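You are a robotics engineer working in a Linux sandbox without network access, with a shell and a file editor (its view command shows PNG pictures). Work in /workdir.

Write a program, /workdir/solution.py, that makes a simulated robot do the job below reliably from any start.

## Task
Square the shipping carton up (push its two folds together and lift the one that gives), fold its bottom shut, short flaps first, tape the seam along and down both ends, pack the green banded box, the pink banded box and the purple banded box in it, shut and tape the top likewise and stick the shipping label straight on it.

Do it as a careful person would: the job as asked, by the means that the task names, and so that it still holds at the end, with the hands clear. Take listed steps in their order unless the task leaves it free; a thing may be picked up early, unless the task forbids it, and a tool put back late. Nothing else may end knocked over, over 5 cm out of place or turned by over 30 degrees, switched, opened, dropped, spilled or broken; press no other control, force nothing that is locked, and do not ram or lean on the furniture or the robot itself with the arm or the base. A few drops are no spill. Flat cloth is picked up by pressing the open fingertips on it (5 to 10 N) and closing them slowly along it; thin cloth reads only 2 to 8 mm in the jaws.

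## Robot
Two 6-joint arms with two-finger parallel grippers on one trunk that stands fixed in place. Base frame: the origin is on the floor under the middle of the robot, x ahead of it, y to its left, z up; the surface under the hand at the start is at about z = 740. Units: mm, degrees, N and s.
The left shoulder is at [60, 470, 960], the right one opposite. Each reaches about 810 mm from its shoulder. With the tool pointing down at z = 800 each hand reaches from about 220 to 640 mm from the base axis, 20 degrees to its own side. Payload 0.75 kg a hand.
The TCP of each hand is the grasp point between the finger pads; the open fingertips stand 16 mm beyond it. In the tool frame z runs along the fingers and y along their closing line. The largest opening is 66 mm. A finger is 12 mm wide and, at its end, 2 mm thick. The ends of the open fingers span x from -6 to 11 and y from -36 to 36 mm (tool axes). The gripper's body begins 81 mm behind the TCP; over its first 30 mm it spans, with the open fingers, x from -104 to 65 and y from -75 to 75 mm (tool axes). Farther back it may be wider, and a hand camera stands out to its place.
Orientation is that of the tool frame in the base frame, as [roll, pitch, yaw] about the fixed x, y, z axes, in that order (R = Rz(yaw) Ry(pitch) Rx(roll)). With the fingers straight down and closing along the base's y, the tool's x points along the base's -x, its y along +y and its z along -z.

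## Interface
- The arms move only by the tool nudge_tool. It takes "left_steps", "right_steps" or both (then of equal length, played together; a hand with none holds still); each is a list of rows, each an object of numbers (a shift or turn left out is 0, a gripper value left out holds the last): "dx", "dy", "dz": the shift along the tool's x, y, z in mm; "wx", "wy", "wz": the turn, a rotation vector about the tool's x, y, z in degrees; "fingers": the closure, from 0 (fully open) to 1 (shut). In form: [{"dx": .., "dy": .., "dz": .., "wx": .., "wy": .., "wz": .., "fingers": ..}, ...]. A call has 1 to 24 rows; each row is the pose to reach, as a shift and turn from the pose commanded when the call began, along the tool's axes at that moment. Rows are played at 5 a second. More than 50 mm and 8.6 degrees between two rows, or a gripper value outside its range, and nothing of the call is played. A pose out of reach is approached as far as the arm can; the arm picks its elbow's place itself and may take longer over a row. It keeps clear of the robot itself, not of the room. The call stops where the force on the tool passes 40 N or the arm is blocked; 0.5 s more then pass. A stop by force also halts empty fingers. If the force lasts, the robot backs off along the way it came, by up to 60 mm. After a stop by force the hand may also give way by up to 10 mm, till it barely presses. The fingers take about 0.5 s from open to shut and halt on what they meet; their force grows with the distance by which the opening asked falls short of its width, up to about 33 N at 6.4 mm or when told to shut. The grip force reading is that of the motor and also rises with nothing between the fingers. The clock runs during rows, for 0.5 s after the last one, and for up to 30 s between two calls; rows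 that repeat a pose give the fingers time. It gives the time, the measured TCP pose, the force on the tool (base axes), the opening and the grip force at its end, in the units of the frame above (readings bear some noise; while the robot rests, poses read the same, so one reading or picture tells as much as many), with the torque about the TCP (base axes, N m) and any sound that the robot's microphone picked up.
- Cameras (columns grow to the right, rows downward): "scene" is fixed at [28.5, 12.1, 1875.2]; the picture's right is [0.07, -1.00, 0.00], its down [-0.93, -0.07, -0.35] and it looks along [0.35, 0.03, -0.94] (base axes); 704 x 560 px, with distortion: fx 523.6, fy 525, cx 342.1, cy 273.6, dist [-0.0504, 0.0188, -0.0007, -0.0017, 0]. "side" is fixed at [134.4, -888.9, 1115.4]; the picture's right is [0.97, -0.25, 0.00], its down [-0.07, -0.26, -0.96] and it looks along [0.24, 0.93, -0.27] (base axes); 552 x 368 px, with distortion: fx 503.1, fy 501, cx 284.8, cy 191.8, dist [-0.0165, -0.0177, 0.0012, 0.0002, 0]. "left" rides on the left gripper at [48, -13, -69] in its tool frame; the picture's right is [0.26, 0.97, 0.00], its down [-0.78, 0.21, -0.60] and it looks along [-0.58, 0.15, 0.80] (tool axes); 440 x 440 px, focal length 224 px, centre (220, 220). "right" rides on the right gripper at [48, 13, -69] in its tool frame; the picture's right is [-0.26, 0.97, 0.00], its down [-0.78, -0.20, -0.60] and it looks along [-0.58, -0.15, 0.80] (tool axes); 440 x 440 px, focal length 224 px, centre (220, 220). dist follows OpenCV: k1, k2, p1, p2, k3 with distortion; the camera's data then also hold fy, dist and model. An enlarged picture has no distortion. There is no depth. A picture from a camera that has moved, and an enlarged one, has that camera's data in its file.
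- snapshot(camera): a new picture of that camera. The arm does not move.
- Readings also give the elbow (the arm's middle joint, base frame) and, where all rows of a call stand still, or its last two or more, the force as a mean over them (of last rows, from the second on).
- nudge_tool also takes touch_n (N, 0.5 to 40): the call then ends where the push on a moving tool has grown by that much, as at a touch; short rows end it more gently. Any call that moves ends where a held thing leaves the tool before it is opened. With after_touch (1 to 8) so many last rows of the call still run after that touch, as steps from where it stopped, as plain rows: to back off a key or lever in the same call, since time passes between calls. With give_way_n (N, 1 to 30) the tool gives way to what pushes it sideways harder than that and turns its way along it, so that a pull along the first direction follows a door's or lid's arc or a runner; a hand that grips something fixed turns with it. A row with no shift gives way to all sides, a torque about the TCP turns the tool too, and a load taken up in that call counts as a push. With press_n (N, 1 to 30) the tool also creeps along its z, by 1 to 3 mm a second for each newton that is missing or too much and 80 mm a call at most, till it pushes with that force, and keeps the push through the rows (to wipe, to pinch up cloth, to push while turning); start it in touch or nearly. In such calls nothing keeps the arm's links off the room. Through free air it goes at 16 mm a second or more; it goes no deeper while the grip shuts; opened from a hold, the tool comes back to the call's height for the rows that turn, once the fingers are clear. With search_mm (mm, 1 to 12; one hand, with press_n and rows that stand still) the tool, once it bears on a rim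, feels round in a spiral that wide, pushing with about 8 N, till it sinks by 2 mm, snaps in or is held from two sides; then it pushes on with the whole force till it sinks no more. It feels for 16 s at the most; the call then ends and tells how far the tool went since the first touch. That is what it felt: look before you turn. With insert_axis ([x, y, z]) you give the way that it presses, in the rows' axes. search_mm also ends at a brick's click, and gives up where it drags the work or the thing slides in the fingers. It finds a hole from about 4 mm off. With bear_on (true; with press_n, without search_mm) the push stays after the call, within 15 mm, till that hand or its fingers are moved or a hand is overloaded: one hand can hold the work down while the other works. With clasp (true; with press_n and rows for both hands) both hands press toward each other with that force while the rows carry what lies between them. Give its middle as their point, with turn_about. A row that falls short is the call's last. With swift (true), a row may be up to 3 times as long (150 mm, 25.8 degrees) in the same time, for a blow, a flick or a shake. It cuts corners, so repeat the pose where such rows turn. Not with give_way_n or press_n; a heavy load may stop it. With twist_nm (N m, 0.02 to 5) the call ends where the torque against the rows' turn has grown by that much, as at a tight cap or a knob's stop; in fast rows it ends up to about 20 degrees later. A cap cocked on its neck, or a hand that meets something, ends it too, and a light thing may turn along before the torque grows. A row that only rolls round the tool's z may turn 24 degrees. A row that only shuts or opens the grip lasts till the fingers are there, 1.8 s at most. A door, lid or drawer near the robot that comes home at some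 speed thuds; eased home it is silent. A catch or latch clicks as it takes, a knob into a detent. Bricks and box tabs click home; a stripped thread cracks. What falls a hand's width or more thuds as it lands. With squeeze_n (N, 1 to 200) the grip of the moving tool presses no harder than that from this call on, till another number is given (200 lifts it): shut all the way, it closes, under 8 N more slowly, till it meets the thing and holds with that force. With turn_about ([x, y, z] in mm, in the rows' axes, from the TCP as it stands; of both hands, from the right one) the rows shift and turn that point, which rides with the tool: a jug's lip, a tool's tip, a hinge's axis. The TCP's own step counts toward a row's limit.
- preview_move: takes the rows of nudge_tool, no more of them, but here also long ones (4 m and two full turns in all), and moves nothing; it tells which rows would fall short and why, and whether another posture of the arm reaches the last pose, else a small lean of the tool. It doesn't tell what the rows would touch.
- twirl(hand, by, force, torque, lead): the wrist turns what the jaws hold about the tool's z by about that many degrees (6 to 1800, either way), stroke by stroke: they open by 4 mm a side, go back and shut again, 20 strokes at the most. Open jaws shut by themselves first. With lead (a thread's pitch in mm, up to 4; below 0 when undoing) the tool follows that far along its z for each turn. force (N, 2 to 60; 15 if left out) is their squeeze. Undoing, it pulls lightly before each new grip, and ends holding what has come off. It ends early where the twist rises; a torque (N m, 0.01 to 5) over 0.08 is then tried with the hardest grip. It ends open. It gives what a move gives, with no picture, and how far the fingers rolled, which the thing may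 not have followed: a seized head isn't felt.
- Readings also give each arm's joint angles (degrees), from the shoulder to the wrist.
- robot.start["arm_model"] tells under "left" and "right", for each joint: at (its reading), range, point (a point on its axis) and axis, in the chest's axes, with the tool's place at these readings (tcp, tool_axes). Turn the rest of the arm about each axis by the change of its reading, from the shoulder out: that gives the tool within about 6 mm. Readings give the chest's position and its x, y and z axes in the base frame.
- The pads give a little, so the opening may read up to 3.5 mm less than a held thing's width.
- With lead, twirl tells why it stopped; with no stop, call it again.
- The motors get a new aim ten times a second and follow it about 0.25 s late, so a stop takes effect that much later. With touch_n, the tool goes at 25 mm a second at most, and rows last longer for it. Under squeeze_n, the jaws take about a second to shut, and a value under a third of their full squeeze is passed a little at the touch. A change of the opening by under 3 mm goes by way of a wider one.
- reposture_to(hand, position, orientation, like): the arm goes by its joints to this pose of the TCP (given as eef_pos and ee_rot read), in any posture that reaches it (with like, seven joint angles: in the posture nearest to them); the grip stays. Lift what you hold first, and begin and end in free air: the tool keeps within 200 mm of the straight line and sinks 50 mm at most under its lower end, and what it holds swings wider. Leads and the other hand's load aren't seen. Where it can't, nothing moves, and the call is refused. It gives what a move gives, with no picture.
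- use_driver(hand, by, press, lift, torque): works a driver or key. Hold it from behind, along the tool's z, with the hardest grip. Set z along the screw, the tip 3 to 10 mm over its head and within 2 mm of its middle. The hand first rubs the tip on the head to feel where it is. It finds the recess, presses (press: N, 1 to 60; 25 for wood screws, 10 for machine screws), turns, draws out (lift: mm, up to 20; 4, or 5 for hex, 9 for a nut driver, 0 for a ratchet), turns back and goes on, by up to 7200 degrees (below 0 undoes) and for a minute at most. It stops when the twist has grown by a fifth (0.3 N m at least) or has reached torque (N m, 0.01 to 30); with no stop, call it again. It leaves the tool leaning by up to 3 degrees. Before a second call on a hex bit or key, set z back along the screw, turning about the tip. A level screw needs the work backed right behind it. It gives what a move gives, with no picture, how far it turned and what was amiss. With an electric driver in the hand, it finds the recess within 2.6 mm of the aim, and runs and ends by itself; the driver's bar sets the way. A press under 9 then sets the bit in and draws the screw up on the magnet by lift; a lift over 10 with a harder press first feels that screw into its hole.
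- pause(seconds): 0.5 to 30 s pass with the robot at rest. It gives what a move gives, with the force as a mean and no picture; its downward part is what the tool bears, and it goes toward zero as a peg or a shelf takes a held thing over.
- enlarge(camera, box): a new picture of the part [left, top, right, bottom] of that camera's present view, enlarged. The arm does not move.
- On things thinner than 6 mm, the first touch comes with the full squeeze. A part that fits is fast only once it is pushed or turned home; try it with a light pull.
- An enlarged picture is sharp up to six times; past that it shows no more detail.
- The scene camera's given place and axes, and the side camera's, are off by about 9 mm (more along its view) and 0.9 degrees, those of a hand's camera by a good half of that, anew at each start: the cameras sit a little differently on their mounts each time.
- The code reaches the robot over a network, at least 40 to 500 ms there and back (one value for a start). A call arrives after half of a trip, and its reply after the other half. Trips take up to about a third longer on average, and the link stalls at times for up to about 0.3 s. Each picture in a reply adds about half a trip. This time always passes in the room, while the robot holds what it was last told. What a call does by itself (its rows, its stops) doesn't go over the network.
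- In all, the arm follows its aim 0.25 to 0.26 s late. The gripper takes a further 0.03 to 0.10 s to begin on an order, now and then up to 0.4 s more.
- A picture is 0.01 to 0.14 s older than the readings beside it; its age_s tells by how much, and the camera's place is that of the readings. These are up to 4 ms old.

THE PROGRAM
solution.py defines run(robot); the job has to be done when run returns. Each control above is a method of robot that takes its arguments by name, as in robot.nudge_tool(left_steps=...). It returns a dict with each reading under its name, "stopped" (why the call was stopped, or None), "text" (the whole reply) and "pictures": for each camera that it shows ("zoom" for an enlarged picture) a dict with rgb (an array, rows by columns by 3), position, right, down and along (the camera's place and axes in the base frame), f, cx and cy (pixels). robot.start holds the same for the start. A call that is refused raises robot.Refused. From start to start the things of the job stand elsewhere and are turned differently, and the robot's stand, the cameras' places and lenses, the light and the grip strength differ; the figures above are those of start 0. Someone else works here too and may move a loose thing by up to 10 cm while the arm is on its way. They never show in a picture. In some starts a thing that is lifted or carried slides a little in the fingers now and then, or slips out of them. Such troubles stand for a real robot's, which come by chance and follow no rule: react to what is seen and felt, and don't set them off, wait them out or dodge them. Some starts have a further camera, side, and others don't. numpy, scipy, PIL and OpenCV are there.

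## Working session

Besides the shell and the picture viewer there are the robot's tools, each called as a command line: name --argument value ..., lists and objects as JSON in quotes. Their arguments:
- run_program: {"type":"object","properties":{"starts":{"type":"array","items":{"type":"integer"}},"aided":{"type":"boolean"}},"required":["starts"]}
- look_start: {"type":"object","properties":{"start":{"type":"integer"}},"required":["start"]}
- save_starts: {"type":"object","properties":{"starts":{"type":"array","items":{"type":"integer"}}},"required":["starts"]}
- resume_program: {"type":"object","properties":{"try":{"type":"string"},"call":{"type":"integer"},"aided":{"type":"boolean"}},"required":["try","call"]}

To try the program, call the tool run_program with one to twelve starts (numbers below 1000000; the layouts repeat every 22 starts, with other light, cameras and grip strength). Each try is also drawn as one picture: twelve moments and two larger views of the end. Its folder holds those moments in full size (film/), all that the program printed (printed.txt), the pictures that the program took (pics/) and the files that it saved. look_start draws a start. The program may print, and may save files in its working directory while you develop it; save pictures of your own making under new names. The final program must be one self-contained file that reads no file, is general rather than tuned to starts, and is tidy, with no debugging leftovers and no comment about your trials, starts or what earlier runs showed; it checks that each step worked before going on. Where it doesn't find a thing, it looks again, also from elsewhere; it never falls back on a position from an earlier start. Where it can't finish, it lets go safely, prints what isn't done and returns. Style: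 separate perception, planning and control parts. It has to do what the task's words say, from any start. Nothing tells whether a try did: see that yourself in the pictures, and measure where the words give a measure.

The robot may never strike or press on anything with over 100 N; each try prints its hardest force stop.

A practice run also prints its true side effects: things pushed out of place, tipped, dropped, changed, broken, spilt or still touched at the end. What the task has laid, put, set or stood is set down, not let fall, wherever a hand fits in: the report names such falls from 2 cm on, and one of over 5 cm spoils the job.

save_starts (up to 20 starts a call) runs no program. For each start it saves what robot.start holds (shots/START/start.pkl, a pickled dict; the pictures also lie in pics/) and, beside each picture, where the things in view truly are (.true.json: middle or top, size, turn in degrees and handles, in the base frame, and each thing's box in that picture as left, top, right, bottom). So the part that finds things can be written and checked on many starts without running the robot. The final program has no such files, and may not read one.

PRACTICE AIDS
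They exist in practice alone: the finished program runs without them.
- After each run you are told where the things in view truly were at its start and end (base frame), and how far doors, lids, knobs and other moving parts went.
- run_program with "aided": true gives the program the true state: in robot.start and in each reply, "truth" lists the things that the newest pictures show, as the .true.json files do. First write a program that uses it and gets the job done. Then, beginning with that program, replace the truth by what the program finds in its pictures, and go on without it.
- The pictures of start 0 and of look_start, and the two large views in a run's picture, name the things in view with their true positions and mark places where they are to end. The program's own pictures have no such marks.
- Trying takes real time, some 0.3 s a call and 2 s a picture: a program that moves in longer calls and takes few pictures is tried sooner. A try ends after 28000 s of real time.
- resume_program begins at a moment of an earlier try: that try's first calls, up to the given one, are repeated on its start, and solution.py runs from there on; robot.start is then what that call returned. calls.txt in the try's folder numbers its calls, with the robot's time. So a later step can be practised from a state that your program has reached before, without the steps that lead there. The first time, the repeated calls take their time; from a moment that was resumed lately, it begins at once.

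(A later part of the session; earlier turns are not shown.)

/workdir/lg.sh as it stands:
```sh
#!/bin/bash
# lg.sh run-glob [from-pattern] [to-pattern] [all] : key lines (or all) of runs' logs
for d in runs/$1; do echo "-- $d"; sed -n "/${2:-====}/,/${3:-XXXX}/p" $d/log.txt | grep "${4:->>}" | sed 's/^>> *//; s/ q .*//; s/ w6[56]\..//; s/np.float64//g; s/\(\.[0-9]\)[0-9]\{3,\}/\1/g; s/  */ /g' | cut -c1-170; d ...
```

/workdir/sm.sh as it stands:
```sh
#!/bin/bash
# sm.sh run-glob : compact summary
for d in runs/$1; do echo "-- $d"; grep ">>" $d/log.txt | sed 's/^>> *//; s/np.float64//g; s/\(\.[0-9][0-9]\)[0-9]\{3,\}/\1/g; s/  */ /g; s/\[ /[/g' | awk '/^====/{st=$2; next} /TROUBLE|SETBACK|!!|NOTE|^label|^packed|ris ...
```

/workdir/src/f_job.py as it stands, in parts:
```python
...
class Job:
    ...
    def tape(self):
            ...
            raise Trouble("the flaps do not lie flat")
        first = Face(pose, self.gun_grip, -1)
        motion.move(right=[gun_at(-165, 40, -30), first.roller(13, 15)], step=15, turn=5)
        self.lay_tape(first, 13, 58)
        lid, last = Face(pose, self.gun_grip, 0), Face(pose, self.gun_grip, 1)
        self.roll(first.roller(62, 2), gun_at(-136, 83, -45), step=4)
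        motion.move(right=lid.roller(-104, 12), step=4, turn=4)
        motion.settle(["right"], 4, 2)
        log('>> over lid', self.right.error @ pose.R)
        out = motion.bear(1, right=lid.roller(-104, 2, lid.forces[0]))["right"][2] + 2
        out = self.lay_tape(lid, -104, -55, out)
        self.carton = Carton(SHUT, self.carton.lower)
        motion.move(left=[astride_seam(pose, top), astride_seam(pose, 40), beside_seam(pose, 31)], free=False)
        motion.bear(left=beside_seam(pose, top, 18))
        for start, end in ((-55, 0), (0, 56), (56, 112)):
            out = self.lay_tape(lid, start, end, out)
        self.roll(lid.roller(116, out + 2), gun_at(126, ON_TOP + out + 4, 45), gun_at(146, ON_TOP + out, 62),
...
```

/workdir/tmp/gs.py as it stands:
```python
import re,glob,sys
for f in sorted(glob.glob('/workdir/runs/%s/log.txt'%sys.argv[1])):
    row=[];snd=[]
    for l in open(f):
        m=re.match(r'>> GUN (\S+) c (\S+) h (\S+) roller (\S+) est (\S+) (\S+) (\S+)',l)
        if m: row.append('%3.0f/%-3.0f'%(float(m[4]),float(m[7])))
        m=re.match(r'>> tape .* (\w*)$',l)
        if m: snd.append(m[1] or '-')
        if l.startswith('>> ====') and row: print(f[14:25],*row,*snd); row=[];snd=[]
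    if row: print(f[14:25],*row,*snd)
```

run_program --starts '[80,82,84,86,87,88,89,90]' --aided true

```text
start 80: the program ran to its end; ended at 1189 s after 553 calls; force stops 0; side effects: none; picture: runs/074_start80/film.png
truly, at the start (base frame, mm): shipping carton middle [378.0, 113.0, 742.0], turned -90.0 degrees; green banded box middle [517.0, 448.0, 800.0], turned 81.0 degrees; shipping carton inside top [319.0, 113.0, 826.0], turned -90.0 degrees; pink banded box middle [418.0, 461.0, 800.0], turned 83.0 degrees; purple banded box middle [319.0, 473.0, 800.0], turned 85.0 degrees; shipping label middle [413.0, -417.0, 821.0], turned -90.0 degrees; shipping carton back bottom flap middle [271.0, -52.0, 751.0], turned to 0.0 degrees (shut 90.0, open 0.0); shipping carton back wall middle [378.0, -52.0, 751.0], turned to 178.0 degrees (shut 90.0, open 0.0); shipping carton right bottom flap middle [275.0, -90.0, 745.0], turned to -0.0 degrees (shut 90.0, open 0.0); shipping carton front bottom flap middle [271.0, 113.0, 742.0], turned to 0.0 degrees (shut 90.0, open 0.0); shipping carton right wall middle [378.0, -90.0, 745.0], turned to 2.0 degrees (shut 90.0, open 0.0); shipping carton left bottom flap middle [275.0, 151.0, 749.0], turned to 0.0 degrees (shut 90.0, open 0.0); shipping carton left wall middle [378.0, 150.0, 749.0], turned to 2.0 degrees (shut 90.0, open 0.0); shipping carton back top flap middle [485.0, -52.0, 751.0], turned to 0.0 degrees (shut 90.0, open 0.0); shipping carton front top flap middle [485.0, 113.0, 742.0], turned to 0.0 degrees (shut 90.0, open 0.0); shipping carton left top flap middle [481.0, 150.0, 749.0], turned to 0.0 degrees (shut 90.0, open 0.0)
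truly, at the end (base frame, mm): shipping carton middle [396.0, 49.0, 806.0], turned -32.0 degrees; green banded box middle [417.0, -63.0, 801.0], turned 58.0 degrees; shipping carton inside top [351.0, -22.0, 748.0], turned -32.0 degrees; pink banded box middle [278.0, 30.0, 801.0], turned 57.0 degrees; purple banded box middle [347.0, -19.0, 797.0], turned 58.0 degrees; shipping label middle [325.0, -53.0, 873.0], turned 58.0 degrees; shipping carton back top flap middle [326.0, -57.0, 871.0], turned to 89.9 degrees (shut 90.0, open 0.0); label feeder middle [439.0, -417.0, 783.0], turned -90.0 degrees; red tape gun middle [423.0, -260.0, 775.0], turned 7.0 degrees; shipping carton right top flap middle [418.0, -64.0, 867.0], turned to 89.8 degrees (shut 90.0, open 0.0); shipping carton back wall middle [304.0, -92.0, 806.0], turned to 89.2 degrees (shut 90.0, open 0.0); tape gun board middle [428.0, -347.0, 743.0], turned -90.0 degrees; shipping carton left top flap middle [282.0, 20.0, 867.0], turned to 89.8 degrees (shut 90.0, open 0.0); shipping carton front top flap middle [373.0, 14.0, 871.0], turned to 90.1 degrees (shut 90.0, open 0.0); goods board middle [418.0, 461.0, 743.0], turned 83.0 degrees; shipping carton right wall middle [453.0, -87.0, 806.0], turned to 90.8 degrees (shut 90.0, open 0.0)
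truly, parts that move: shipping carton back bottom flap turns from 90 (shut) to 0 (open) degrees: 0 at the start, 0 to 90.5 on the way, 90 at the end; shipping carton back wall turns from 90 (shut) to 0 (open) degrees: 178 at the start, 45 to 178 on the way, 89.2 at the end; shipping carton right bottom flap turns from 90 (shut) to 0 (open) degrees: -0 at the start, -0 to 150.2 on the way, 89.7 at the end; shipping carton front bottom flap turns from 90 (shut) to 0 (open) degrees: 0 at the start, 0 to 90.4 on the way, 90 at the end; shipping carton right wall turns from 90 (shut) to 0 (open) degrees: 2 at the start, 2 to 135 on the way, 90.8 at the end; shipping carton left bottom flap turns from 90 (shut) to 0 (open) degrees: 0 at the start, 0 to 156.1 on the way, 89.7 at the end; shipping carton left wall turns from 90 (shut) to 0 (open) degrees: 2 at the start, 2 to 135 on the way, 90.8 at the end; shipping carton back top flap turns from 90 (shut) to 0 (open) degrees: 0 at the start, -0.8 to 90.3 on the way, 89.9 at the end

start 82: the program ran to its end; ended at 1066 s after 545 calls; force stops 1, the hardest at 40 N; side effects: none; picture: runs/074_start82/film.png
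truly, at the start (base frame, mm): shipping carton middle [441.0, 123.0, 742.0], turned -87.0 degrees; green banded box middle [622.0, 494.0, 800.0], turned 109.0 degrees; shipping carton inside top [383.0, 120.0, 826.0], turned -87.0 degrees; pink banded box middle [529.0, 458.0, 800.0], turned 111.0 degrees; purple banded box middle [436.0, 422.0, 800.0], turned 113.0 degrees; shipping label middle [454.0, -413.0, 821.0], turned -92.0 degrees; shipping carton back bottom flap middle [345.0, -48.0, 751.0], turned to 0.0 degrees (shut 90.0, open 0.0); shipping carton right bottom flap middle [351.0, -85.0, 745.0], turned to -0.0 degrees (shut 90.0, open 0.0); shipping carton front bottom flap middle [335.0, 117.0, 742.0], turned to 0.0 degrees (shut 90.0, open 0.0); shipping carton left bottom flap middle [337.0, 155.0, 749.0], turned to 0.0 degrees (shut 90.0, open 0.0); shipping carton back wall middle [451.0, -42.0, 751.0], turned to 178.0 degrees (shut 90.0, open 0.0); shipping carton right wall middle [453.0, -79.0, 745.0], turned to 2.0 degrees (shut 90.0, open 0.0); shipping carton left wall middle [439.0, 160.0, 749.0], turned to 2.0 degrees (shut 90.0, open 0.0); goods board middle [529.0, 458.0, 743.0], turned 111.0 degrees; shipping carton back top flap middle [557.0, -36.0, 751.0], turned to 0.0 degrees (shut 90.0, open 0.0); shipping carton right top flap middle [556.0, -73.0, 745.0], turned to -0.0 degrees (shut 90.0, open 0.0)
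truly, at the end (base frame, mm): shipping carton middle [397.0, 46.0, 806.0], turned -32.0 degrees; green banded box middle [414.0, -57.0, 801.0], turned -118.0 degrees; shipping carton inside top [353.0, -26.0, 748.0], turned -32.0 degrees; pink banded box middle [275.0, 22.0, 801.0], turned -125.0 degrees; purple banded box middle [347.0, -26.0, 797.0], turned -121.0 degrees; shipping label middle [320.0, -54.0, 873.0], turned 59.0 degrees; shipping carton back top flap middle [325.0, -59.0, 871.0], turned to 90.0 degrees (shut 90.0, open 0.0); shipping carton right top flap middle [419.0, -65.0, 867.0], turned to 89.8 degrees (shut 90.0, open 0.0); label feeder middle [481.0, -413.0, 783.0], turned -92.0 degrees; shipping carton back wall middle [303.0, -94.0, 806.0], turned to 88.0 degrees (shut 90.0, open 0.0); red tape gun middle [465.0, -272.0, 775.0], turned 3.0 degrees; shipping carton left top flap middle [281.0, 17.0, 867.0], turned to 89.8 degrees (shut 90.0, open 0.0); tape gun board middle [471.0, -343.0, 743.0], turned -92.0 degrees; shipping carton front top flap middle [375.0, 10.0, 871.0], turned to 90.1 degrees (shut 90.0, open 0.0); shipping carton right wall middle [454.0, -88.0, 806.0], turned to 92.0 degrees (shut 90.0, open 0.0); shipping carton left wall middle [246.0, 40.0, 806.0], turned to 92.0 degrees (shut 90.0, open 0.0)
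truly, parts that move: shipping carton back bottom flap turns from 90 (shut) to 0 (open) degrees: 0 at the start, 0 to 90.4 on the way, 90 at the end; shipping carton right bottom flap turns from 90 (shut) to 0 (open) degrees: -0 at the start, -0 to 150.7 on the way, 89.7 at the end; shipping carton front bottom flap turns from 90 (shut) to 0 (open) degrees: 0 at the start, 0 to 90.4 on the way, 90 at the end; shipping carton left bottom flap turns from 90 (shut) to 0 (open) degrees: 0 at the start, 0 to 155.1 on the way, 89.7 at the end; shipping carton back wall turns from 90 (shut) to 0 (open) degrees: 178 at the start, 45 to 178 on the way, 88 at the end; shipping carton right wall turns from 90 (shut) to 0 (open) degrees: 2 at the start, 2 to 135 on the way, 92 at the end; shipping carton left wall turns from 90 (shut) to 0 (open) degrees: 2 at the start, 2 to 135 on the way, 92 at the end; shipping carton back top flap turns from 90 (shut) to 0 (open) degrees: 0 at the start, -2.2 to 90.3 on the way, 90 at the end

start 84: the program ran to its end; ended at 1136 s after 581 calls; force stops 2, the hardest at 40 N; side effects: none; picture: runs/074_start84/film.png
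truly, at the start (base frame, mm): green banded box middle [461.0, 396.0, 800.0], turned -100.0 degrees; shipping carton inside top [314.0, 82.0, 826.0], turned -74.0 degrees; pink banded box middle [560.0, 382.0, 800.0], turned -98.0 degrees; purple banded box middle [659.0, 368.0, 800.0], turned -96.0 degrees; shipping label middle [411.0, -421.0, 821.0], turned -90.0 degrees; shipping carton back bottom flap middle [313.0, -90.0, 751.0], turned to -0.0 degrees (shut 90.0, open 0.0); shipping carton front bottom flap middle [267.0, 69.0, 742.0], turned to 0.0 degrees (shut 90.0, open 0.0); shipping carton right bottom flap middle [327.0, -125.0, 745.0], turned to 0.4 degrees (shut 90.0, open 0.0); shipping carton back wall middle [415.0, -60.0, 751.0], turned to 178.0 degrees (shut 90.0, open 0.0); shipping carton left bottom flap middle [261.0, 106.0, 749.0], turned to 0.0 degrees (shut 90.0, open 0.0); shipping carton left wall middle [360.0, 134.0, 749.0], turned to 2.0 degrees (shut 90.0, open 0.0); shipping carton back top flap middle [518.0, -31.0, 751.0], turned to 0.0 degrees (shut 90.0, open 0.0); shipping carton front top flap middle [472.0, 127.0, 742.0], turned to 0.0 degrees (shut 90.0, open 0.0); shipping carton left top flap middle [458.0, 162.0, 749.0], turned to 0.0 degrees (shut 90.0, open 0.0); red tape gun middle [409.0, -279.0, 775.0], turned 5.0 degrees
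truly, at the end (base frame, mm): shipping carton middle [399.0, 43.0, 806.0], turned -30.0 degrees; green banded box middle [425.0, -66.0, 801.0], turned 60.0 degrees; shipping carton inside top [357.0, -30.0, 748.0], turned -30.0 degrees; pink banded box middle [279.0, 12.0, 801.0], turned 58.0 degrees; purple banded box middle [360.0, -35.0, 799.0], turned 60.0 degrees; shipping label middle [340.0, -61.0, 873.0], turned 60.0 degrees; shipping carton back top flap middle [330.0, -64.0, 871.0], turned to 89.9 degrees (shut 90.0, open 0.0); label feeder middle [437.0, -421.0, 783.0], turned -90.0 degrees; red tape gun middle [414.0, -272.0, 775.0], turned 6.0 degrees; shipping carton right top flap middle [424.0, -67.0, 867.0], turned to 89.9 degrees (shut 90.0, open 0.0); shipping carton back wall middle [309.0, -100.0, 806.0], turned to 88.0 degrees (shut 90.0, open 0.0); tape gun board middle [426.0, -351.0, 743.0], turned -90.0 degrees; shipping carton left top flap middle [284.0, 10.0, 867.0], turned to 89.9 degrees (shut 90.0, open 0.0); shipping carton front top flap middle [378.0, 7.0, 871.0], turned to 90.1 degrees (shut 90.0, open 0.0); shipping carton right wall middle [459.0, -90.0, 806.0], turned to 92.0 degrees (shut 90.0, open 0.0); shipping carton left wall middle [249.0, 33.0, 806.0], turned to 92.0 degrees (shut 90.0, open 0.0)
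truly, parts that move: shipping carton back bottom flap turns from 90 (shut) to 0 (open) degrees: -0 at the start, -0.1 to 90.3 on the way, 90 at the end; shipping carton front bottom flap turns from 90 (shut) to 0 (open) degrees: 0 at the start, -0.2 to 90.3 on the way, 90 at the end; shipping carton right bottom flap turns from 90 (shut) to 0 (open) degrees: 0.4 at the start, 0.4 to 148.3 on the way, 89.7 at the end; shipping carton back wall turns from 90 (shut) to 0 (open) degrees: 178 at the start, 45 to 178 on the way, 88 at the end; shipping carton left bottom flap turns from 90 (shut) to 0 (open) degrees: 0 at the start, 0 to 152.2 on the way, 89.7 at the end; shipping carton left wall turns from 90 (shut) to 0 (open) degrees: 2 at the start, 2 to 135 on the way, 92 at the end; shipping carton back top flap turns from 90 (shut) to 0 (open) degrees: 0 at the start, -1.5 to 90.3 on the way, 89.9 at the end; shipping carton front top flap turns from 90 (shut) to 0 (open) degrees: 0 at the start, -0.7 to 90.3 on the way, 90.1 at the end

start 86: the program ran to its end; ended at 1188 s after 565 calls; force stops 0; side effects: none; picture: runs/074_start86/film.png
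truly, at the start (base frame, mm): shipping carton middle [412.0, 102.0, 742.0], turned -80.0 degrees; green banded box middle [566.0, 355.0, 800.0], turned 83.0 degrees; shipping carton inside top [354.0, 92.0, 826.0], turned -80.0 degrees; pink banded box middle [466.0, 363.0, 800.0], turned 85.0 degrees; purple banded box middle [366.0, 371.0, 800.0], turned 87.0 degrees; shipping label middle [433.0, -405.0, 821.0], turned -76.0 degrees; shipping carton back bottom flap middle [336.0, -79.0, 752.0], turned to 0.0 degrees (shut 90.0, open 0.0); shipping carton front bottom flap middle [307.0, 83.0, 742.0], turned to 0.0 degrees (shut 90.0, open 0.0); shipping carton left bottom flap middle [304.0, 121.0, 749.0], turned to 0.0 degrees (shut 90.0, open 0.0); shipping carton right bottom flap middle [347.0, -115.0, 745.0], turned to -0.0 degrees (shut 90.0, open 0.0); shipping carton back wall middle [441.0, -60.0, 752.0], turned to 178.0 degrees (shut 90.0, open 0.0); shipping carton left wall middle [405.0, 139.0, 749.0], turned to 2.0 degrees (shut 90.0, open 0.0); shipping carton back top flap middle [546.0, -41.0, 752.0], turned to 0.0 degrees (shut 90.0, open 0.0); shipping carton front top flap middle [517.0, 121.0, 742.0], turned to 0.0 degrees (shut 90.0, open 0.0); red tape gun middle [397.0, -268.0, 775.0], turned 19.0 degrees; shipping carton left top flap middle [506.0, 158.0, 749.0], turned to 0.0 degrees (shut 90.0, open 0.0)
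truly, at the end (base frame, mm): shipping carton middle [397.0, 46.0, 806.0], turned -32.0 degrees; green banded box middle [420.0, -69.0, 801.0], turned -122.0 degrees; shipping carton inside top [352.0, -25.0, 748.0], turned -32.0 degrees; pink banded box middle [279.0, 19.0, 801.0], turned -120.0 degrees; purple banded box middle [351.0, -27.0, 797.0], turned -123.0 degrees; shipping label middle [332.0, -60.0, 873.0], turned 58.0 degrees; shipping carton back top flap middle [334.0, -65.0, 871.0], turned to 89.9 degrees (shut 90.0, open 0.0); red tape gun middle [403.0, -251.0, 775.0], turned 11.0 degrees; label feeder middle [458.0, -399.0, 783.0], turned -76.0 degrees; shipping carton right top flap middle [421.0, -71.0, 867.0], turned to 89.8 degrees (shut 90.0, open 0.0); shipping carton back wall middle [312.0, -100.0, 806.0], turned to 92.3 degrees (shut 90.0, open 0.0); tape gun board middle [431.0, -334.0, 743.0], turned -76.0 degrees; goods board middle [466.0, 363.0, 743.0], turned 85.0 degrees; shipping carton left top flap middle [288.0, 17.0, 867.0], turned to 89.8 degrees (shut 90.0, open 0.0); shipping carton front top flap middle [374.0, 10.0, 871.0], turned to 90.1 degrees (shut 90.0, open 0.0); shipping carton right wall middle [457.0, -93.0, 806.0], turned to 87.7 degrees (shut 90.0, open 0.0)
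truly, parts that move: shipping carton back bottom flap turns from 90 (shut) to 0 (open) degrees: 0 at the start, -1.5 to 90.3 on the way, 90 at the end; shipping carton front bottom flap turns from 90 (shut) to 0 (open) degrees: 0 at the start, -1.5 to 90.4 on the way, 90 at the end; shipping carton left bottom flap turns from 90 (shut) to 0 (open) degrees: 0 at the start, 0 to 151.5 on the way, 89.7 at the end; shipping carton right bottom flap turns from 90 (shut) to 0 (open) degrees: -0 at the start, -0 to 149.3 on the way, 89.7 at the end; shipping carton back wall turns from 90 (shut) to 0 (open) degrees: 178 at the start, 45 to 178 on the way, 92.3 at the end; shipping carton left wall turns from 90 (shut) to 0 (open) degrees: 2 at the start, 2 to 135 on the way, 87.7 at the end; shipping carton back top flap turns from 90 (shut) to 0 (open) degrees: 0 at the start, -1.5 to 90.3 on the way, 89.9 at the end; shipping carton front top flap turns from 90 (shut) to 0 (open) degrees: 0 at the start, 0 to 90.3 on the way, 90.1 at the end

start 87: the program ran to its end; ended at 1117 s after 565 calls; force stops 0; side effects: none; picture: runs/074_start87/film.png
truly, at the start (base frame, mm): shipping carton middle [422.0, 139.0, 742.0], turned -100.0 degrees; green banded box middle [623.0, 498.0, 800.0], turned 111.0 degrees; shipping carton inside top [364.0, 149.0, 826.0], turned -100.0 degrees; pink banded box middle [531.0, 458.0, 800.0], turned 113.0 degrees; purple banded box middle [439.0, 419.0, 800.0], turned 115.0 degrees; shipping label middle [409.0, -405.0, 821.0], turned -92.0 degrees; shipping carton back bottom flap middle [290.0, -6.0, 751.0], turned to 0.0 degrees (shut 90.0, open 0.0); shipping carton right bottom flap middle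 [287.0, -44.0, 745.0], turned to -0.0 degrees (shut 90.0, open 0.0); shipping carton back wall middle [395.0, -24.0, 751.0], turned to 178.0 degrees (shut 90.0, open 0.0); shipping carton right wall middle [388.0, -61.0, 745.0], turned to 2.0 degrees (shut 90.0, open 0.0); shipping carton front bottom flap middle [317.0, 157.0, 742.0], turned to 0.0 degrees (shut 90.0, open 0.0); shipping carton left bottom flap middle [327.0, 193.0, 749.0], turned to 0.0 degrees (shut 90.0, open 0.0); goods board middle [531.0, 458.0, 743.0], turned 113.0 degrees; shipping carton back top flap middle [500.0, -42.0, 751.0], turned to 0.0 degrees (shut 90.0, open 0.0); shipping carton left wall middle [429.0, 176.0, 749.0], turned to 2.0 degrees (shut 90.0, open 0.0); shipping carton front top flap middle [527.0, 121.0, 742.0], turned to 0.0 degrees (shut 90.0, open 0.0)
truly, at the end (base frame, mm): shipping carton middle [398.0, 42.0, 806.0], turned -32.0 degrees; green banded box middle [419.0, -65.0, 801.0], turned -121.0 degrees; shipping carton inside top [353.0, -29.0, 748.0], turned -32.0 degrees; pink banded box middle [278.0, 18.0, 801.0], turned -123.0 degrees; purple banded box middle [349.0, -27.0, 797.0], turned -122.0 degrees; shipping label middle [329.0, -63.0, 873.0], turned 58.0 degrees; shipping carton back top flap middle [330.0, -64.0, 871.0], turned to 89.9 degrees (shut 90.0, open 0.0); label feeder middle [436.0, -406.0, 783.0], turned -92.0 degrees; red tape gun middle [413.0, -257.0, 775.0], turned 3.0 degrees; shipping carton right top flap middle [420.0, -71.0, 867.0], turned to 89.8 degrees (shut 90.0, open 0.0); shipping carton back wall middle [307.0, -100.0, 806.0], turned to 89.9 degrees (shut 90.0, open 0.0); tape gun board middle [427.0, -336.0,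 743.0], turned -92.0 degrees; shipping carton left top flap middle [285.0, 14.0, 867.0], turned to 89.8 degrees (shut 90.0, open 0.0); shipping carton front top flap middle [375.0, 7.0, 871.0], turned to 90.1 degrees (shut 90.0, open 0.0); shipping carton right wall middle [455.0, -94.0, 806.0], turned to 90.1 degrees (shut 90.0, open 0.0); shipping carton left wall middle [250.0, 37.0, 806.0], turned to 90.1 degrees (shut 90.0, open 0.0)
truly, parts that move: shipping carton back bottom flap turns from 90 (shut) to 0 (open) degrees: 0 at the start, 0 to 90.4 on the way, 90 at the end; shipping carton right bottom flap turns from 90 (shut) to 0 (open) degrees: -0 at the start, -0 to 151.6 on the way, 89.7 at the end; shipping carton back wall turns from 90 (shut) to 0 (open) degrees: 178 at the start, 45 to 178 on the way, 89.9 at the end; shipping carton right wall turns from 90 (shut) to 0 (open) degrees: 2 at the start, 2 to 135 on the way, 90.1 at the end; shipping carton front bottom flap turns from 90 (shut) to 0 (open) degrees: 0 at the start, 0 to 90.4 on the way, 90 at the end; shipping carton left bottom flap turns from 90 (shut) to 0 (open) degrees: 0 at the start, 0 to 150 on the way, 89.7 at the end; shipping carton back top flap turns from 90 (shut) to 0 (open) degrees: 0 at the start, -1.5 to 90.3 on the way, 89.9 at the end; shipping carton left wall turns from 90 (shut) to 0 (open) degrees: 2 at the start, 2 to 135 on the way, 90.1 at the end

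start 88: the program ran to its end; ended at 1356 s after 569 calls; force stops 0; side effects: none; picture: runs/074_start88/film.png
truly, at the start (base frame, mm): green banded box middle [474.0, 476.0, 800.0], turned -113.0 degrees; shipping carton inside top [291.0, 90.0, 826.0], turned -53.0 degrees; pink banded box middle [567.0, 440.0, 800.0], turned -111.0 degrees; purple banded box middle [660.0, 404.0, 800.0], turned -109.0 degrees; shipping label middle [406.0, -404.0, 821.0], turned -88.0 degrees; shipping carton back bottom flap middle [352.0, -71.0, 751.0], turned to 0.0 degrees (shut 90.0, open 0.0); shipping carton front bottom flap middle [253.0, 61.0, 742.0], turned to 0.0 degrees (shut 90.0, open 0.0); shipping carton left bottom flap middle [234.0, 93.0, 749.0], turned to 0.0 degrees (shut 90.0, open 0.0); shipping carton right bottom flap middle [377.0, -99.0, 745.0], turned to -0.0 degrees (shut 90.0, open 0.0); shipping carton left top flap middle [398.0, 216.0, 749.0], turned to 0.0 degrees (shut 90.0, open 0.0); shipping carton back wall middle [437.0, -7.0, 751.0], turned to 178.0 degrees (shut 90.0, open 0.0); shipping carton left wall middle [316.0, 155.0, 749.0], turned to 2.0 degrees (shut 90.0, open 0.0); shipping carton right wall middle [460.0, -38.0, 745.0], turned to 2.0 degrees (shut 90.0, open 0.0); shipping carton front top flap middle [424.0, 189.0, 742.0], turned to 0.0 degrees (shut 90.0, open 0.0); shipping carton back top flap middle [522.0, 57.0, 751.0], turned to 0.0 degrees (shut 90.0, open 0.0); red tape gun middle [399.0, -262.0, 775.0], turned 7.0 degrees
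truly, at the end (base frame, mm): shipping carton middle [400.0, 45.0, 806.0], turned -34.0 degrees; green banded box middle [420.0, -69.0, 801.0], turned -123.0 degrees; shipping carton inside top [353.0, -25.0, 748.0], turned -34.0 degrees; pink banded box middle [282.0, 24.0, 801.0], turned -124.0 degrees; purple banded box middle [347.0, -16.0, 797.0], turned -124.0 degrees; shipping label middle [331.0, -59.0, 873.0], turned 57.0 degrees; label feeder middle [432.0, -403.0, 783.0], turned -88.0 degrees; shipping carton back top flap middle [330.0, -60.0, 871.0], turned to 89.8 degrees (shut 90.0, open 0.0); red tape gun middle [404.0, -247.0, 775.0], turned 8.0 degrees; shipping carton right top flap middle [420.0, -69.0, 867.0], turned to 89.8 degrees (shut 90.0, open 0.0); tape gun board middle [419.0, -333.0, 743.0], turned -88.0 degrees; shipping carton back wall middle [307.0, -95.0, 806.0], turned to 90.0 degrees (shut 90.0, open 0.0); shipping carton left top flap middle [287.0, 19.0, 867.0], turned to 89.8 degrees (shut 90.0, open 0.0); shipping carton front top flap middle [377.0, 10.0, 871.0], turned to 90.1 degrees (shut 90.0, open 0.0); shipping carton right wall middle [455.0, -92.0, 806.0], turned to 90.0 degrees (shut 90.0, open 0.0); shipping carton left wall middle [252.0, 42.0, 806.0], turned to 90.0 degrees (shut 90.0, open 0.0)
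truly, parts that move: shipping carton back bottom flap turns from 90 (shut) to 0 (open) degrees: 0 at the start, 0 to 90.5 on the way, 90 at the end; shipping carton front bottom flap turns from 90 (shut) to 0 (open) degrees: 0 at the start, 0 to 90.5 on the way, 90 at the end; shipping carton left bottom flap turns from 90 (shut) to 0 (open) degrees: 0 at the start, 0 to 152.6 on the way, 89.7 at the end; shipping carton right bottom flap turns from 90 (shut) to 0 (open) degrees: -0 at the start, -0 to 155 on the way, 89.7 at the end; shipping carton left top flap turns from 90 (shut) to 0 (open) degrees: 0 at the start, 0 to 99.7 on the way, 89.8 at the end; shipping carton back wall turns from 90 (shut) to 0 (open) degrees: 178 at the start, 45 to 178 on the way, 90 at the end; shipping carton left wall turns from 90 (shut) to 0 (open) degrees: 2 at the start, 2 to 135 on the way, 90 at the end; shipping carton right wall turns from 90 (shut) to 0 (open) degrees: 2 at the start, 2 to 135 on the way, 90 at the end

start 89: the program ran to its end; ended at 1441 s after 581 calls; force stops 1, the hardest at 40 N; side effects: none; picture: runs/074_start89/film.png
truly, at the start (base frame, mm): shipping carton middle [478.0, 113.0, 742.0], turned -90.0 degrees; green banded box middle [399.0, 466.0, 800.0], turned -107.0 degrees; shipping carton inside top [419.0, 113.0, 826.0], turned -90.0 degrees; pink banded box middle [496.0, 440.0, 800.0], turned -105.0 degrees; purple banded box middle [593.0, 414.0, 800.0], turned -103.0 degrees; shipping label middle [513.0, -417.0, 821.0], turned -90.0 degrees; shipping carton back bottom flap middle [371.0, -52.0, 751.0], turned to 0.0 degrees (shut 90.0, open 0.0); shipping carton right bottom flap middle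 [375.0, -90.0, 745.0], turned to -0.0 degrees (shut 90.0, open 0.0); shipping carton front bottom flap middle [371.0, 113.0, 742.0], turned to 0.0 degrees (shut 90.0, open 0.0); shipping carton left bottom flap middle [375.0, 151.0, 749.0], turned to 0.0 degrees (shut 90.0, open 0.0); shipping carton back wall middle [478.0, -52.0, 751.0], turned to 178.0 degrees (shut 90.0, open 0.0); shipping carton right wall middle [478.0, -90.0, 745.0], turned to 2.0 degrees (shut 90.0, open 0.0); shipping carton left wall middle [478.0, 151.0, 749.0], turned to 2.0 degrees (shut 90.0, open 0.0); goods board middle [496.0, 440.0, 743.0], turned -105.0 degrees; shipping carton back top flap middle [585.0, -52.0, 751.0], turned to 0.0 degrees (shut 90.0, open 0.0); shipping carton front top flap middle [585.0, 113.0, 742.0], turned to 0.0 degrees (shut 90.0, open 0.0)
truly, at the end (base frame, mm): shipping carton middle [398.0, 47.0, 806.0], turned -36.0 degrees; green banded box middle [417.0, -63.0, 801.0], turned -124.0 degrees; shipping carton inside top [348.0, -21.0, 748.0], turned -36.0 degrees; pink banded box middle [280.0, 32.0, 801.0], turned -124.0 degrees; purple banded box middle [346.0, -21.0, 797.0], turned -126.0 degrees; shipping label middle [328.0, -54.0, 873.0], turned 53.0 degrees; shipping carton back top flap middle [328.0, -58.0, 871.0], turned to 90.0 degrees (shut 90.0, open 0.0); shipping carton right top flap middle [414.0, -71.0, 867.0], turned to 89.7 degrees (shut 90.0, open 0.0); shipping carton back wall middle [303.0, -92.0, 806.0], turned to 92.3 degrees (shut 90.0, open 0.0); shipping carton left top flap middle [287.0, 26.0, 867.0], turned to 89.7 degrees (shut 90.0, open 0.0); shipping carton front top flap middle [373.0, 14.0, 871.0], turned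 to 90.0 degrees (shut 90.0, open 0.0); shipping carton right wall middle [449.0, -95.0, 806.0], turned to 87.7 degrees (shut 90.0, open 0.0); red tape gun middle [514.0, -274.0, 775.0], turned 5.0 degrees; label feeder middle [540.0, -417.0, 783.0], turned -90.0 degrees; shipping carton left wall middle [252.0, 50.0, 806.0], turned to 87.7 degrees (shut 90.0, open 0.0); goods board middle [496.0, 440.0, 743.0], turned -105.0 degrees
truly, parts that move: shipping carton back bottom flap turns from 90 (shut) to 0 (open) degrees: 0 at the start, -1.5 to 90.4 on the way, 90 at the end; shipping carton right bottom flap turns from 90 (shut) to 0 (open) degrees: -0 at the start, -0 to 151.6 on the way, 89.7 at the end; shipping carton front bottom flap turns from 90 (shut) to 0 (open) degrees: 0 at the start, -1.5 to 90.4 on the way, 90 at the end; shipping carton left bottom flap turns from 90 (shut) to 0 (open) degrees: 0 at the start, 0 to 152.4 on the way, 89.7 at the end; shipping carton back wall turns from 90 (shut) to 0 (open) degrees: 178 at the start, 45 to 178 on the way, 92.3 at the end; shipping carton right wall turns from 90 (shut) to 0 (open) degrees: 2 at the start, 2 to 135 on the way, 87.7 at the end; shipping carton left wall turns from 90 (shut) to 0 (open) degrees: 2 at the start, 2 to 135 on the way, 87.7 at the end; shipping carton back top flap turns from 90 (shut) to 0 (open) degrees: 0 at the start, -1.5 to 90.3 on the way, 90 at the end

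start 90: the program ran to its end; ended at 1328 s after 576 calls; force stops 1, the hardest at 40 N; side effects: none; picture: runs/074_start90/film.png
truly, at the start (base frame, mm): shipping carton middle [350.0, 129.0, 742.0], turned -85.0 degrees; green banded box middle [384.0, 346.0, 800.0], turned -16.0 degrees; shipping carton inside top [292.0, 124.0, 826.0], turned -85.0 degrees; pink banded box middle [408.0, 443.0, 800.0], turned -14.0 degrees; purple banded box middle [433.0, 540.0, 800.0], turned -12.0 degrees; shipping label middle [401.0, -398.0, 821.0], turned -96.0 degrees; shipping carton back bottom flap middle [259.0, -44.0, 751.0], turned to 0.0 degrees (shut 90.0, open 0.0); shipping carton front bottom flap middle [244.0, 120.0, 742.0], turned to 0.0 degrees (shut 90.0, open 0.0); shipping carton back wall middle [365.0, -35.0, 751.0], turned to 178.0 degrees (shut 90.0, open 0.0); shipping carton left bottom flap middle [245.0, 158.0, 749.0], turned to 0.0 degrees (shut 90.0, open 0.0); shipping carton right bottom flap middle [266.0, -82.0, 745.0], turned to -0.0 degrees (shut 90.0, open 0.0); shipping carton left wall middle [347.0, 167.0, 749.0], turned to 2.0 degrees (shut 90.0, open 0.0); shipping carton right wall middle [368.0, -73.0, 745.0], turned to 2.0 degrees (shut 90.0, open 0.0); goods board middle [408.0, 443.0, 743.0], turned -14.0 degrees; shipping carton back top flap middle [471.0, -26.0, 751.0], turned to 0.0 degrees (shut 90.0, open 0.0); shipping carton front top flap middle [456.0, 138.0, 742.0], turned to 0.0 degrees (shut 90.0, open 0.0)
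truly, at the end (base frame, mm): shipping carton middle [391.0, 42.0, 806.0], turned -34.0 degrees; green banded box middle [410.0, -70.0, 801.0], turned 57.0 degrees; shipping carton inside top [344.0, -28.0, 748.0], turned -34.0 degrees; pink banded box middle [270.0, 21.0, 801.0], turned 55.0 degrees; purple banded box middle [340.0, -29.0, 797.0], turned 56.0 degrees; shipping label middle [322.0, -62.0, 873.0], turned 56.0 degrees; shipping carton back top flap middle [318.0, -62.0, 871.0], turned to 89.9 degrees (shut 90.0, open 0.0); label feeder middle [429.0, -401.0, 783.0], turned -96.0 degrees; shipping carton right top flap middle [409.0, -72.0, 867.0], turned to 89.8 degrees (shut 90.0, open 0.0); red tape gun middle [430.0, -256.0, 775.0], turned -4.0 degrees; shipping carton back wall middle [295.0, -97.0, 806.0], turned to 89.3 degrees (shut 90.0, open 0.0); tape gun board middle [425.0, -330.0, 743.0], turned -96.0 degrees; goods board middle [408.0, 443.0, 743.0], turned -14.0 degrees; shipping carton left top flap middle [276.0, 17.0, 867.0], turned to 89.8 degrees (shut 90.0, open 0.0); shipping carton front top flap middle [367.0, 7.0, 871.0], turned to 90.1 degrees (shut 90.0, open 0.0); shipping carton right wall middle [444.0, -96.0, 806.0], turned to 90.7 degrees (shut 90.0, open 0.0)
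truly, parts that move: shipping carton back bottom flap turns from 90 (shut) to 0 (open) degrees: 0 at the start, 0 to 90.5 on the way, 90 at the end; shipping carton front bottom flap turns from 90 (shut) to 0 (open) degrees: 0 at the start, 0 to 90.4 on the way, 90 at the end; shipping carton back wall turns from 90 (shut) to 0 (open) degrees: 178 at the start, 45 to 178 on the way, 89.3 at the end; shipping carton left bottom flap turns from 90 (shut) to 0 (open) degrees: 0 at the start, 0 to 156.8 on the way, 89.7 at the end; shipping carton right bottom flap turns from 90 (shut) to 0 (open) degrees: -0 at the start, -0 to 151.1 on the way, 89.7 at the end; shipping carton left wall turns from 90 (shut) to 0 (open) degrees: 2 at the start, 2 to 135 on the way, 90.7 at the end; shipping carton right wall turns from 90 (shut) to 0 (open) degrees: 2 at the start, 2 to 135 on the way, 90.7 at the end; shipping carton back top flap turns from 90 (shut) to 0 (open) degrees: 0 at the start, -1.5 to 90.3 on the way, 89.9 at the end
```

```bash
cd /workdir; ./sm.sh '074*' 'rise\|packed\|label held' | cut -c1-90; python3 tmp/gs.py '074*'; grep -h "over lid" runs/074*/log.txt | tr '\n' ';' | sed 's/>> over lid//g; s/  */ /g'; echo; grep -h "gun aside" runs/074*/log.txt | awk '{printf "%.0f/%.0f(%s) ",$4,$5,$7}'
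```

```text
-- runs/074_start80
label: label [4.3 -2.4 0. ] 0.48 1.00 1.00
-- runs/074_start82
seal: !! #202 ['stopped in row 7 (right hand): the force on the tool passed its limit at 4
label: label [10.6 -0.3 0. ] 0.37 1.00 1.00
-- runs/074_start84
seal: !! #213 ['stopped in row 7 (right hand): the force on the tool passed its limit at 4
seal: !! #214 ['stopped in row 4 (right hand): the force on the tool passed its limit at 4
label: label [-4.1 -5.9 0. ] 0.00 1.00 1.00
-- runs/074_start86
label: label [0.7 -1.9 0. ] 0.16 1.00 1.00
-- runs/074_start87
pink: SETBACK it slipped out of the fingers
top: !! #383 ['stopped in row 3 (left hand): the held thing left the tool; the commanded p
label: label [1.4 0. 0. ] 0.12 1.00 1.00
-- runs/074_start88
label: label [0.1 5.1 0. ] 0.29 1.00 0.63
-- runs/074_start89
purple: SETBACK it slipped out of the fingers
seal2: !! #509 ['stopped in row 7 (right hand): the force on the tool passed its limit at 
label: label [-0.7 5.7 0. ] -0.10 1.00 0.66
-- runs/074_start90
seal: !! #227 ['stopped in row 7 (right hand): the force on the tool passed its limit at 4
label: label [-1.1 -1.4 0. ] -0.03 1.00 1.00
074_start80  -8/-2   -2/0    -2/1    -2/0    -2/-1    0/-1    2/-1   -2/-0  rr rrr rrr rr rrr rr
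074_start80 -13/-1   -1/1    -4/0    -1/0     3/-3    6/1     4/-2   -2/-1  rr rrr rrr rr rrr rrsr
074_start82   3/-0   -1/-0    1/0     3/-0    4/-1    6/-0    7/1     1/0   rr rrr rrr rrr rr rr
074_start82  -1/0    -8/-1   -3/0     1/1     0/-2    2/-0    4/1     2/-0  rr rrr rrr rr rrr rr
074_start84   6/-0   -2/0    -5/1    -3/0    -2/0    -2/0    -3/-1   -2/0   rr rrr rrr rr rrr rrr
074_start84  -1/-2   -2/0    -2/-1    1/1    -2/-1   -2/2    -7/-0    1/0   rrr rrr rr rrr rrr rrsr
074_start86  -1/-1   -3/-0   -1/-0   -1/0     0/-0    2/-0    4/-1    5/1   rr rr rr rrr rrr rr
074_start86  -1/-0   -4/-1   -2/0    -1/-1    6/3    12/1     9/0    -4/-0  rr rrr rrr rrr rr rr
074_start87   5/1    -3/0    -2/-0   -2/-1    4/4     4/0     4/-1    4/1   rrr rrr rrr rr rrr rrr
074_start87   1/-0   -6/-1   -3/-0   -4/-0    5/3     4/0     5/2    -0/0   rr rrr rrr rr rrr rr
074_start88  16/2     2/-0    2/-1    4/-1    0/-1    2/-1    2/-1   -2/0   rr rr rrr rrr rrr rrr
074_start88   2/-0   -1/1    -3/1    -4/0     1/1     4/4     1/-1   -2/-1  rrr rrr rrr rrr rr rr
074_start89   1/-1    0/-0    3/-0    3/-1   -1/-4    7/2     6/0    -4/-0  rr rrr rr rrr rrr rr
074_start89  -1/-0    1/2     1/-0    4/1     2/-2    2/-1    3/-2   -1/1   rr rr rr rrr rrr rr
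074_start90   5/-0    0/-1    1/1     0/-1    1/-2    6/2     3/-0    0/1   rr rrr rrr rrr rr rr
074_start90 -16/2   -11/0   -10/1    -8/-1   -0/2    -0/-1    0/4     2/1   rr rrr rrr rrr rr rsr
 [ 2.6 -0.6 1.2]; [ 2.6 -1. 2.4]; [-0.9 1.2 -0.2]; [ 2.9 -2.1 1.9]; [ 2. -0.9 -0. ]; [ 1.5 0.7 -0.9]; [ 0.2 -0.8 3.1]; [-1.8 1.1 0.8]; [ 2.1 -0.4 4.2]; [ 0.1 -1.7 3.6]; [-0.7 0.6 3.5]; [-1.8 0.6 2.1]; [ 0.3 -0.3 0.4]; [-2. 0.9 1.3]; [-0.5 1.3 1.1]; [ 0.5 0.4 -1.9];
-8/4(0.85) 4/-1(0.88) -11/4(0.88) 8/-2(0.88) 13/-2(0.52) 6/-0(0.69) -1/2(0.53) 5/-0(0.83) 8/-1(0.82) -1/-1(0.87) 2/1(0.67) -3/0(0.87) 2/-0(0.94) 5/-0(0.88) -1/1(0.98) 11/-2(0.90) 3/-1(0.92) 4/-1(0.89) 1/-0(0.94) 7/-2(0.91) 7/-0(0.84) 2/-1(0.71) 4/1(0.76) 2/-1(0.77) 0/0(0.70) 5/-1(0.80) -1/0(0.68) 6/-1(0.87) 2/-0(0.61) 3/-0(0.59) -6/3(0.59) 0/-0(0.63) 
```

```bash
cd /workdir && cat tmp/last.py; python3 tmp/last.py 074_start80 074_start84 074_start90 074_start88 074_start89; ./lg.sh '074_start90' '==== seal2' '==== label' '.' | grep -A14 "GUN air1" | cut -c1-120
```

```text
exec(open('/workdir/off.py').read())
ims=[]
for p in sys.argv[1:]:
    F=sorted(glob.glob('runs/%s/view_*.pkl'%p))[-3:]
    for f in F:
        d=load(f); d['view'].hidden[:]=0; ims.append(draw(d,None,330))
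show(ims,6)
GUN air1 c -1.1 h -1.9 roller 0.1 est -0.4 -1.1 3.5 yaw -181 tilt 89
 #489 t1139 r tip 109 163 922 err 0.6 -1.4 -20.5 r1.8 F -6 24 -13 w21.9
#490 true [342.4 -27.3 806.3] az 145.7 up [ 0 0 100] th 91 baB=90 frB=90 leB=90 baT=90 frT=90 leT=90
gun aside 0.1 -0.4 0.78 0.63
 #491 t1141 r tip 108 162 922 err 1.1 -1.4 -22.9 r2.4 F -8 26 -14 w21.9
 #492 t1143 r tip 108 162 922 err 1.3 -2.4 -22.8 r2.4 F -6 26 -15 w21.9
 #493 t1144 r tip 108 162 922 err 0.6 -0.3 -17.3 r1.4 F -1 2 -11 w21.9
 #494 t1145 r tip 108 162 922 err 0.6 -0.4 -17.3 r2.3 F -6 22 -11 w21.9
 #495 t1147 r tip 120 154 922 err -2.3 -1.2 -18.3 r1.4 F -12 26 -11 w22.2
 !! ['heard: rip']
 #496 t1148 r tip 127 149 916 err -3.3 -2.9 -18.3 r1.8 F -12 24 -12 w21.9
 #497 t1150 r tip 137 151 909 err -3.3 -3.8 -16.2 r2.7 F -12 23 -11 w22.0
 !! ['heard: snap, rip']
tape 1 8 out -0 [-3. 7.5 -9.9] 22.0 rsr
#498 true [342.4 -27.4 806.2] az 145.8 up [ 0 0 100] th 91 baB=90 frB=90 leB=90 baT=90 frT=90 leT=90
```

View /workdir/tmp/v.png

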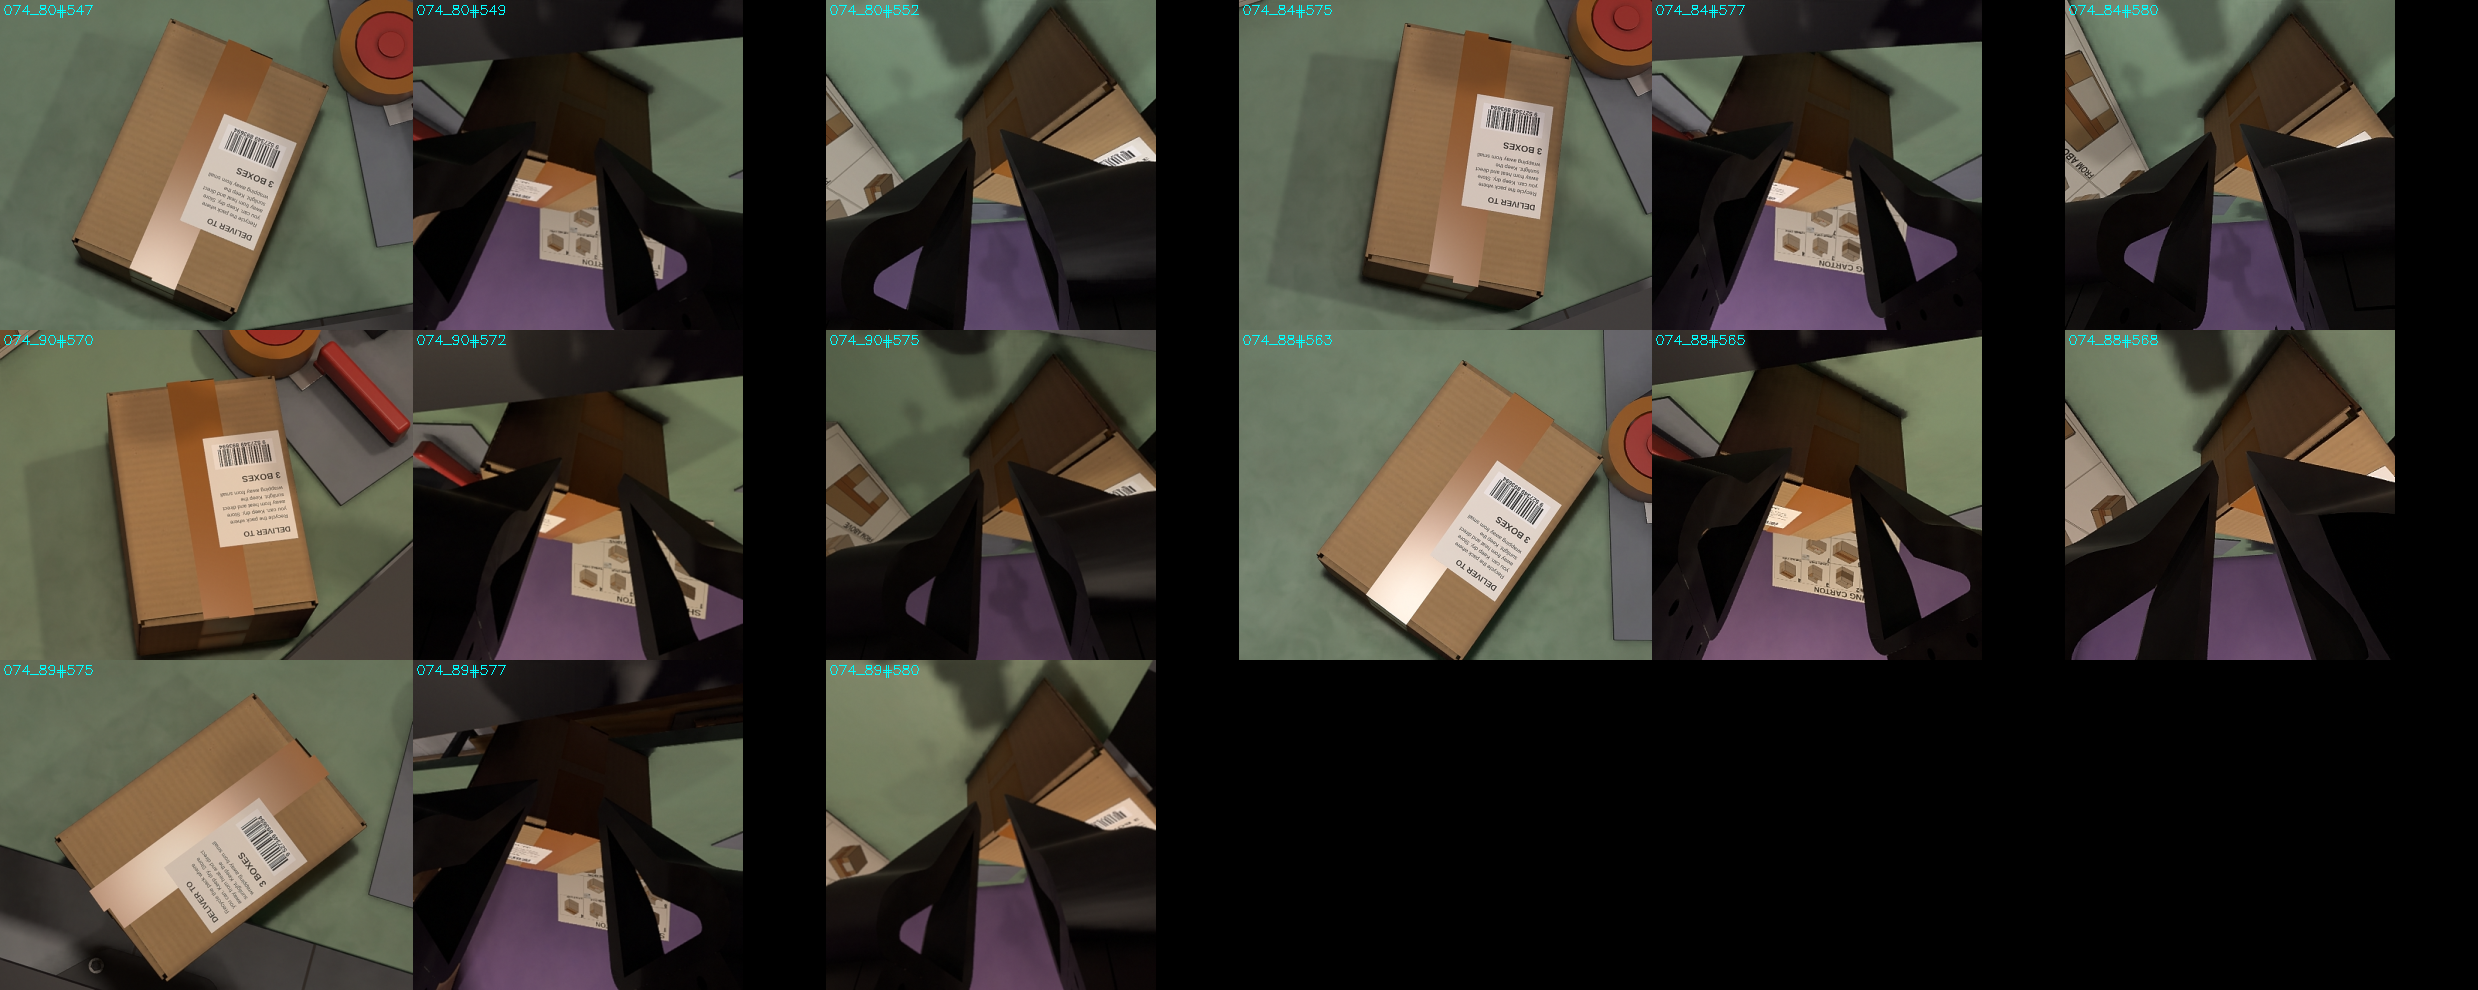

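```bash
cd /workdir && grep -B7 -A9 "GUN air1" runs/074_start90/log.txt | grep " r tip" | tail -9 | cut -c1-130; for d in runs/074*; do grep -B2 "GUN air1" $d/log.txt | grep " r tip" | awk '{printf "%s %s %s (%s) q3=%s | ", $9,$10,$11,$7,$21}'; grep -B1 ">> tape 1 " $d/log.txt | grep -o "\] 2.*" | tr '\n' ' '; echo; done
```

```text
  #485 t1135 r tip 109 163 922 err 1.1 -0.6 -11.7 r1.2 F 1 0 -9 w21.9 q 105 64 46 -84 87 27
  #486 t1136 r tip 109 163 922 err 0.7 -1.1 -14.6 r1.2 F -7 24 -10 w21.9 q 105 64 47 -84 86 27
  #487 t1137 r tip 109 163 922 err 1.0 -2.0 -19.4 r1.6 F -6 24 -11 w21.9 q 105 64 48 -84 86 28
  #489 t1139 r tip 109 163 922 err 0.6 -1.4 -20.5 r1.8 F -6 24 -13 w21.9 q 105 64 48 -84 86 28
  #491 t1141 r tip 108 162 922 err 1.1 -1.4 -22.9 r2.4 F -8 26 -14 w21.9 q 105 63 50 -85 85 28
  #492 t1143 r tip 108 162 922 err 1.3 -2.4 -22.8 r2.4 F -6 26 -15 w21.9 q 105 63 50 -85 85 29
  #493 t1144 r tip 108 162 922 err 0.6 -0.3 -17.3 r1.4 F -1 2 -11 w21.9 q 105 63 49 -85 85 29
  #494 t1145 r tip 108 162 922 err 0.6 -0.4 -17.3 r2.3 F -6 22 -11 w21.9 q 105 63 49 -85 85 28
  #495 t1147 r tip 120 154 922 err -2.3 -1.2 -18.3 r1.4 F -12 26 -11 w22.2 q 104 60 56 -86 85 32
-0.7 1.0 0.3 (997) q3=52 | -1.2 0.6 -0.4 (922) q3=52 | ] 21.9 rr ] 22.7 rrsr 
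1.1 -1.1 -5.1 (997) q3=53 | 1.2 -0.5 -2.0 (922) q3=63 | ] 21.8 rr ] 22.4 rr 
-0.1 0.4 0.3 (998) q3=47 | 2.3 -0.5 -2.5 (922) q3=64 | ] 22.2 rrr ] 22.6 rrsr 
-1.4 0.9 0.1 (997) q3=60 | -1.5 -0.3 -2.2 (922) q3=59 | ] 22.6 rr ] 22.1 rr 
-1.8 0.6 -1.9 (997) q3=59 | -0.4 -1.2 -8.1 (922) q3=64 | ] 21.9 rrr ] 21.6 rr 
-0.6 0.2 1.9 (997) q3=54 | 0.1 -0.0 -0.1 (922) q3=53 | ] 21.7 rrr ] 22.1 rr 
-0.9 -0.4 -0.6 (997) q3=62 | 0.0 2.0 6.7 (922) q3=41 | ] 21.7 rr ] 22.0 rr 
0.6 -0.0 3.0 (997) q3=48 | 1.0 -2.0 -19.4 (922) q3=48 | ] 21.8 rr ] 22.0 rsr 
```

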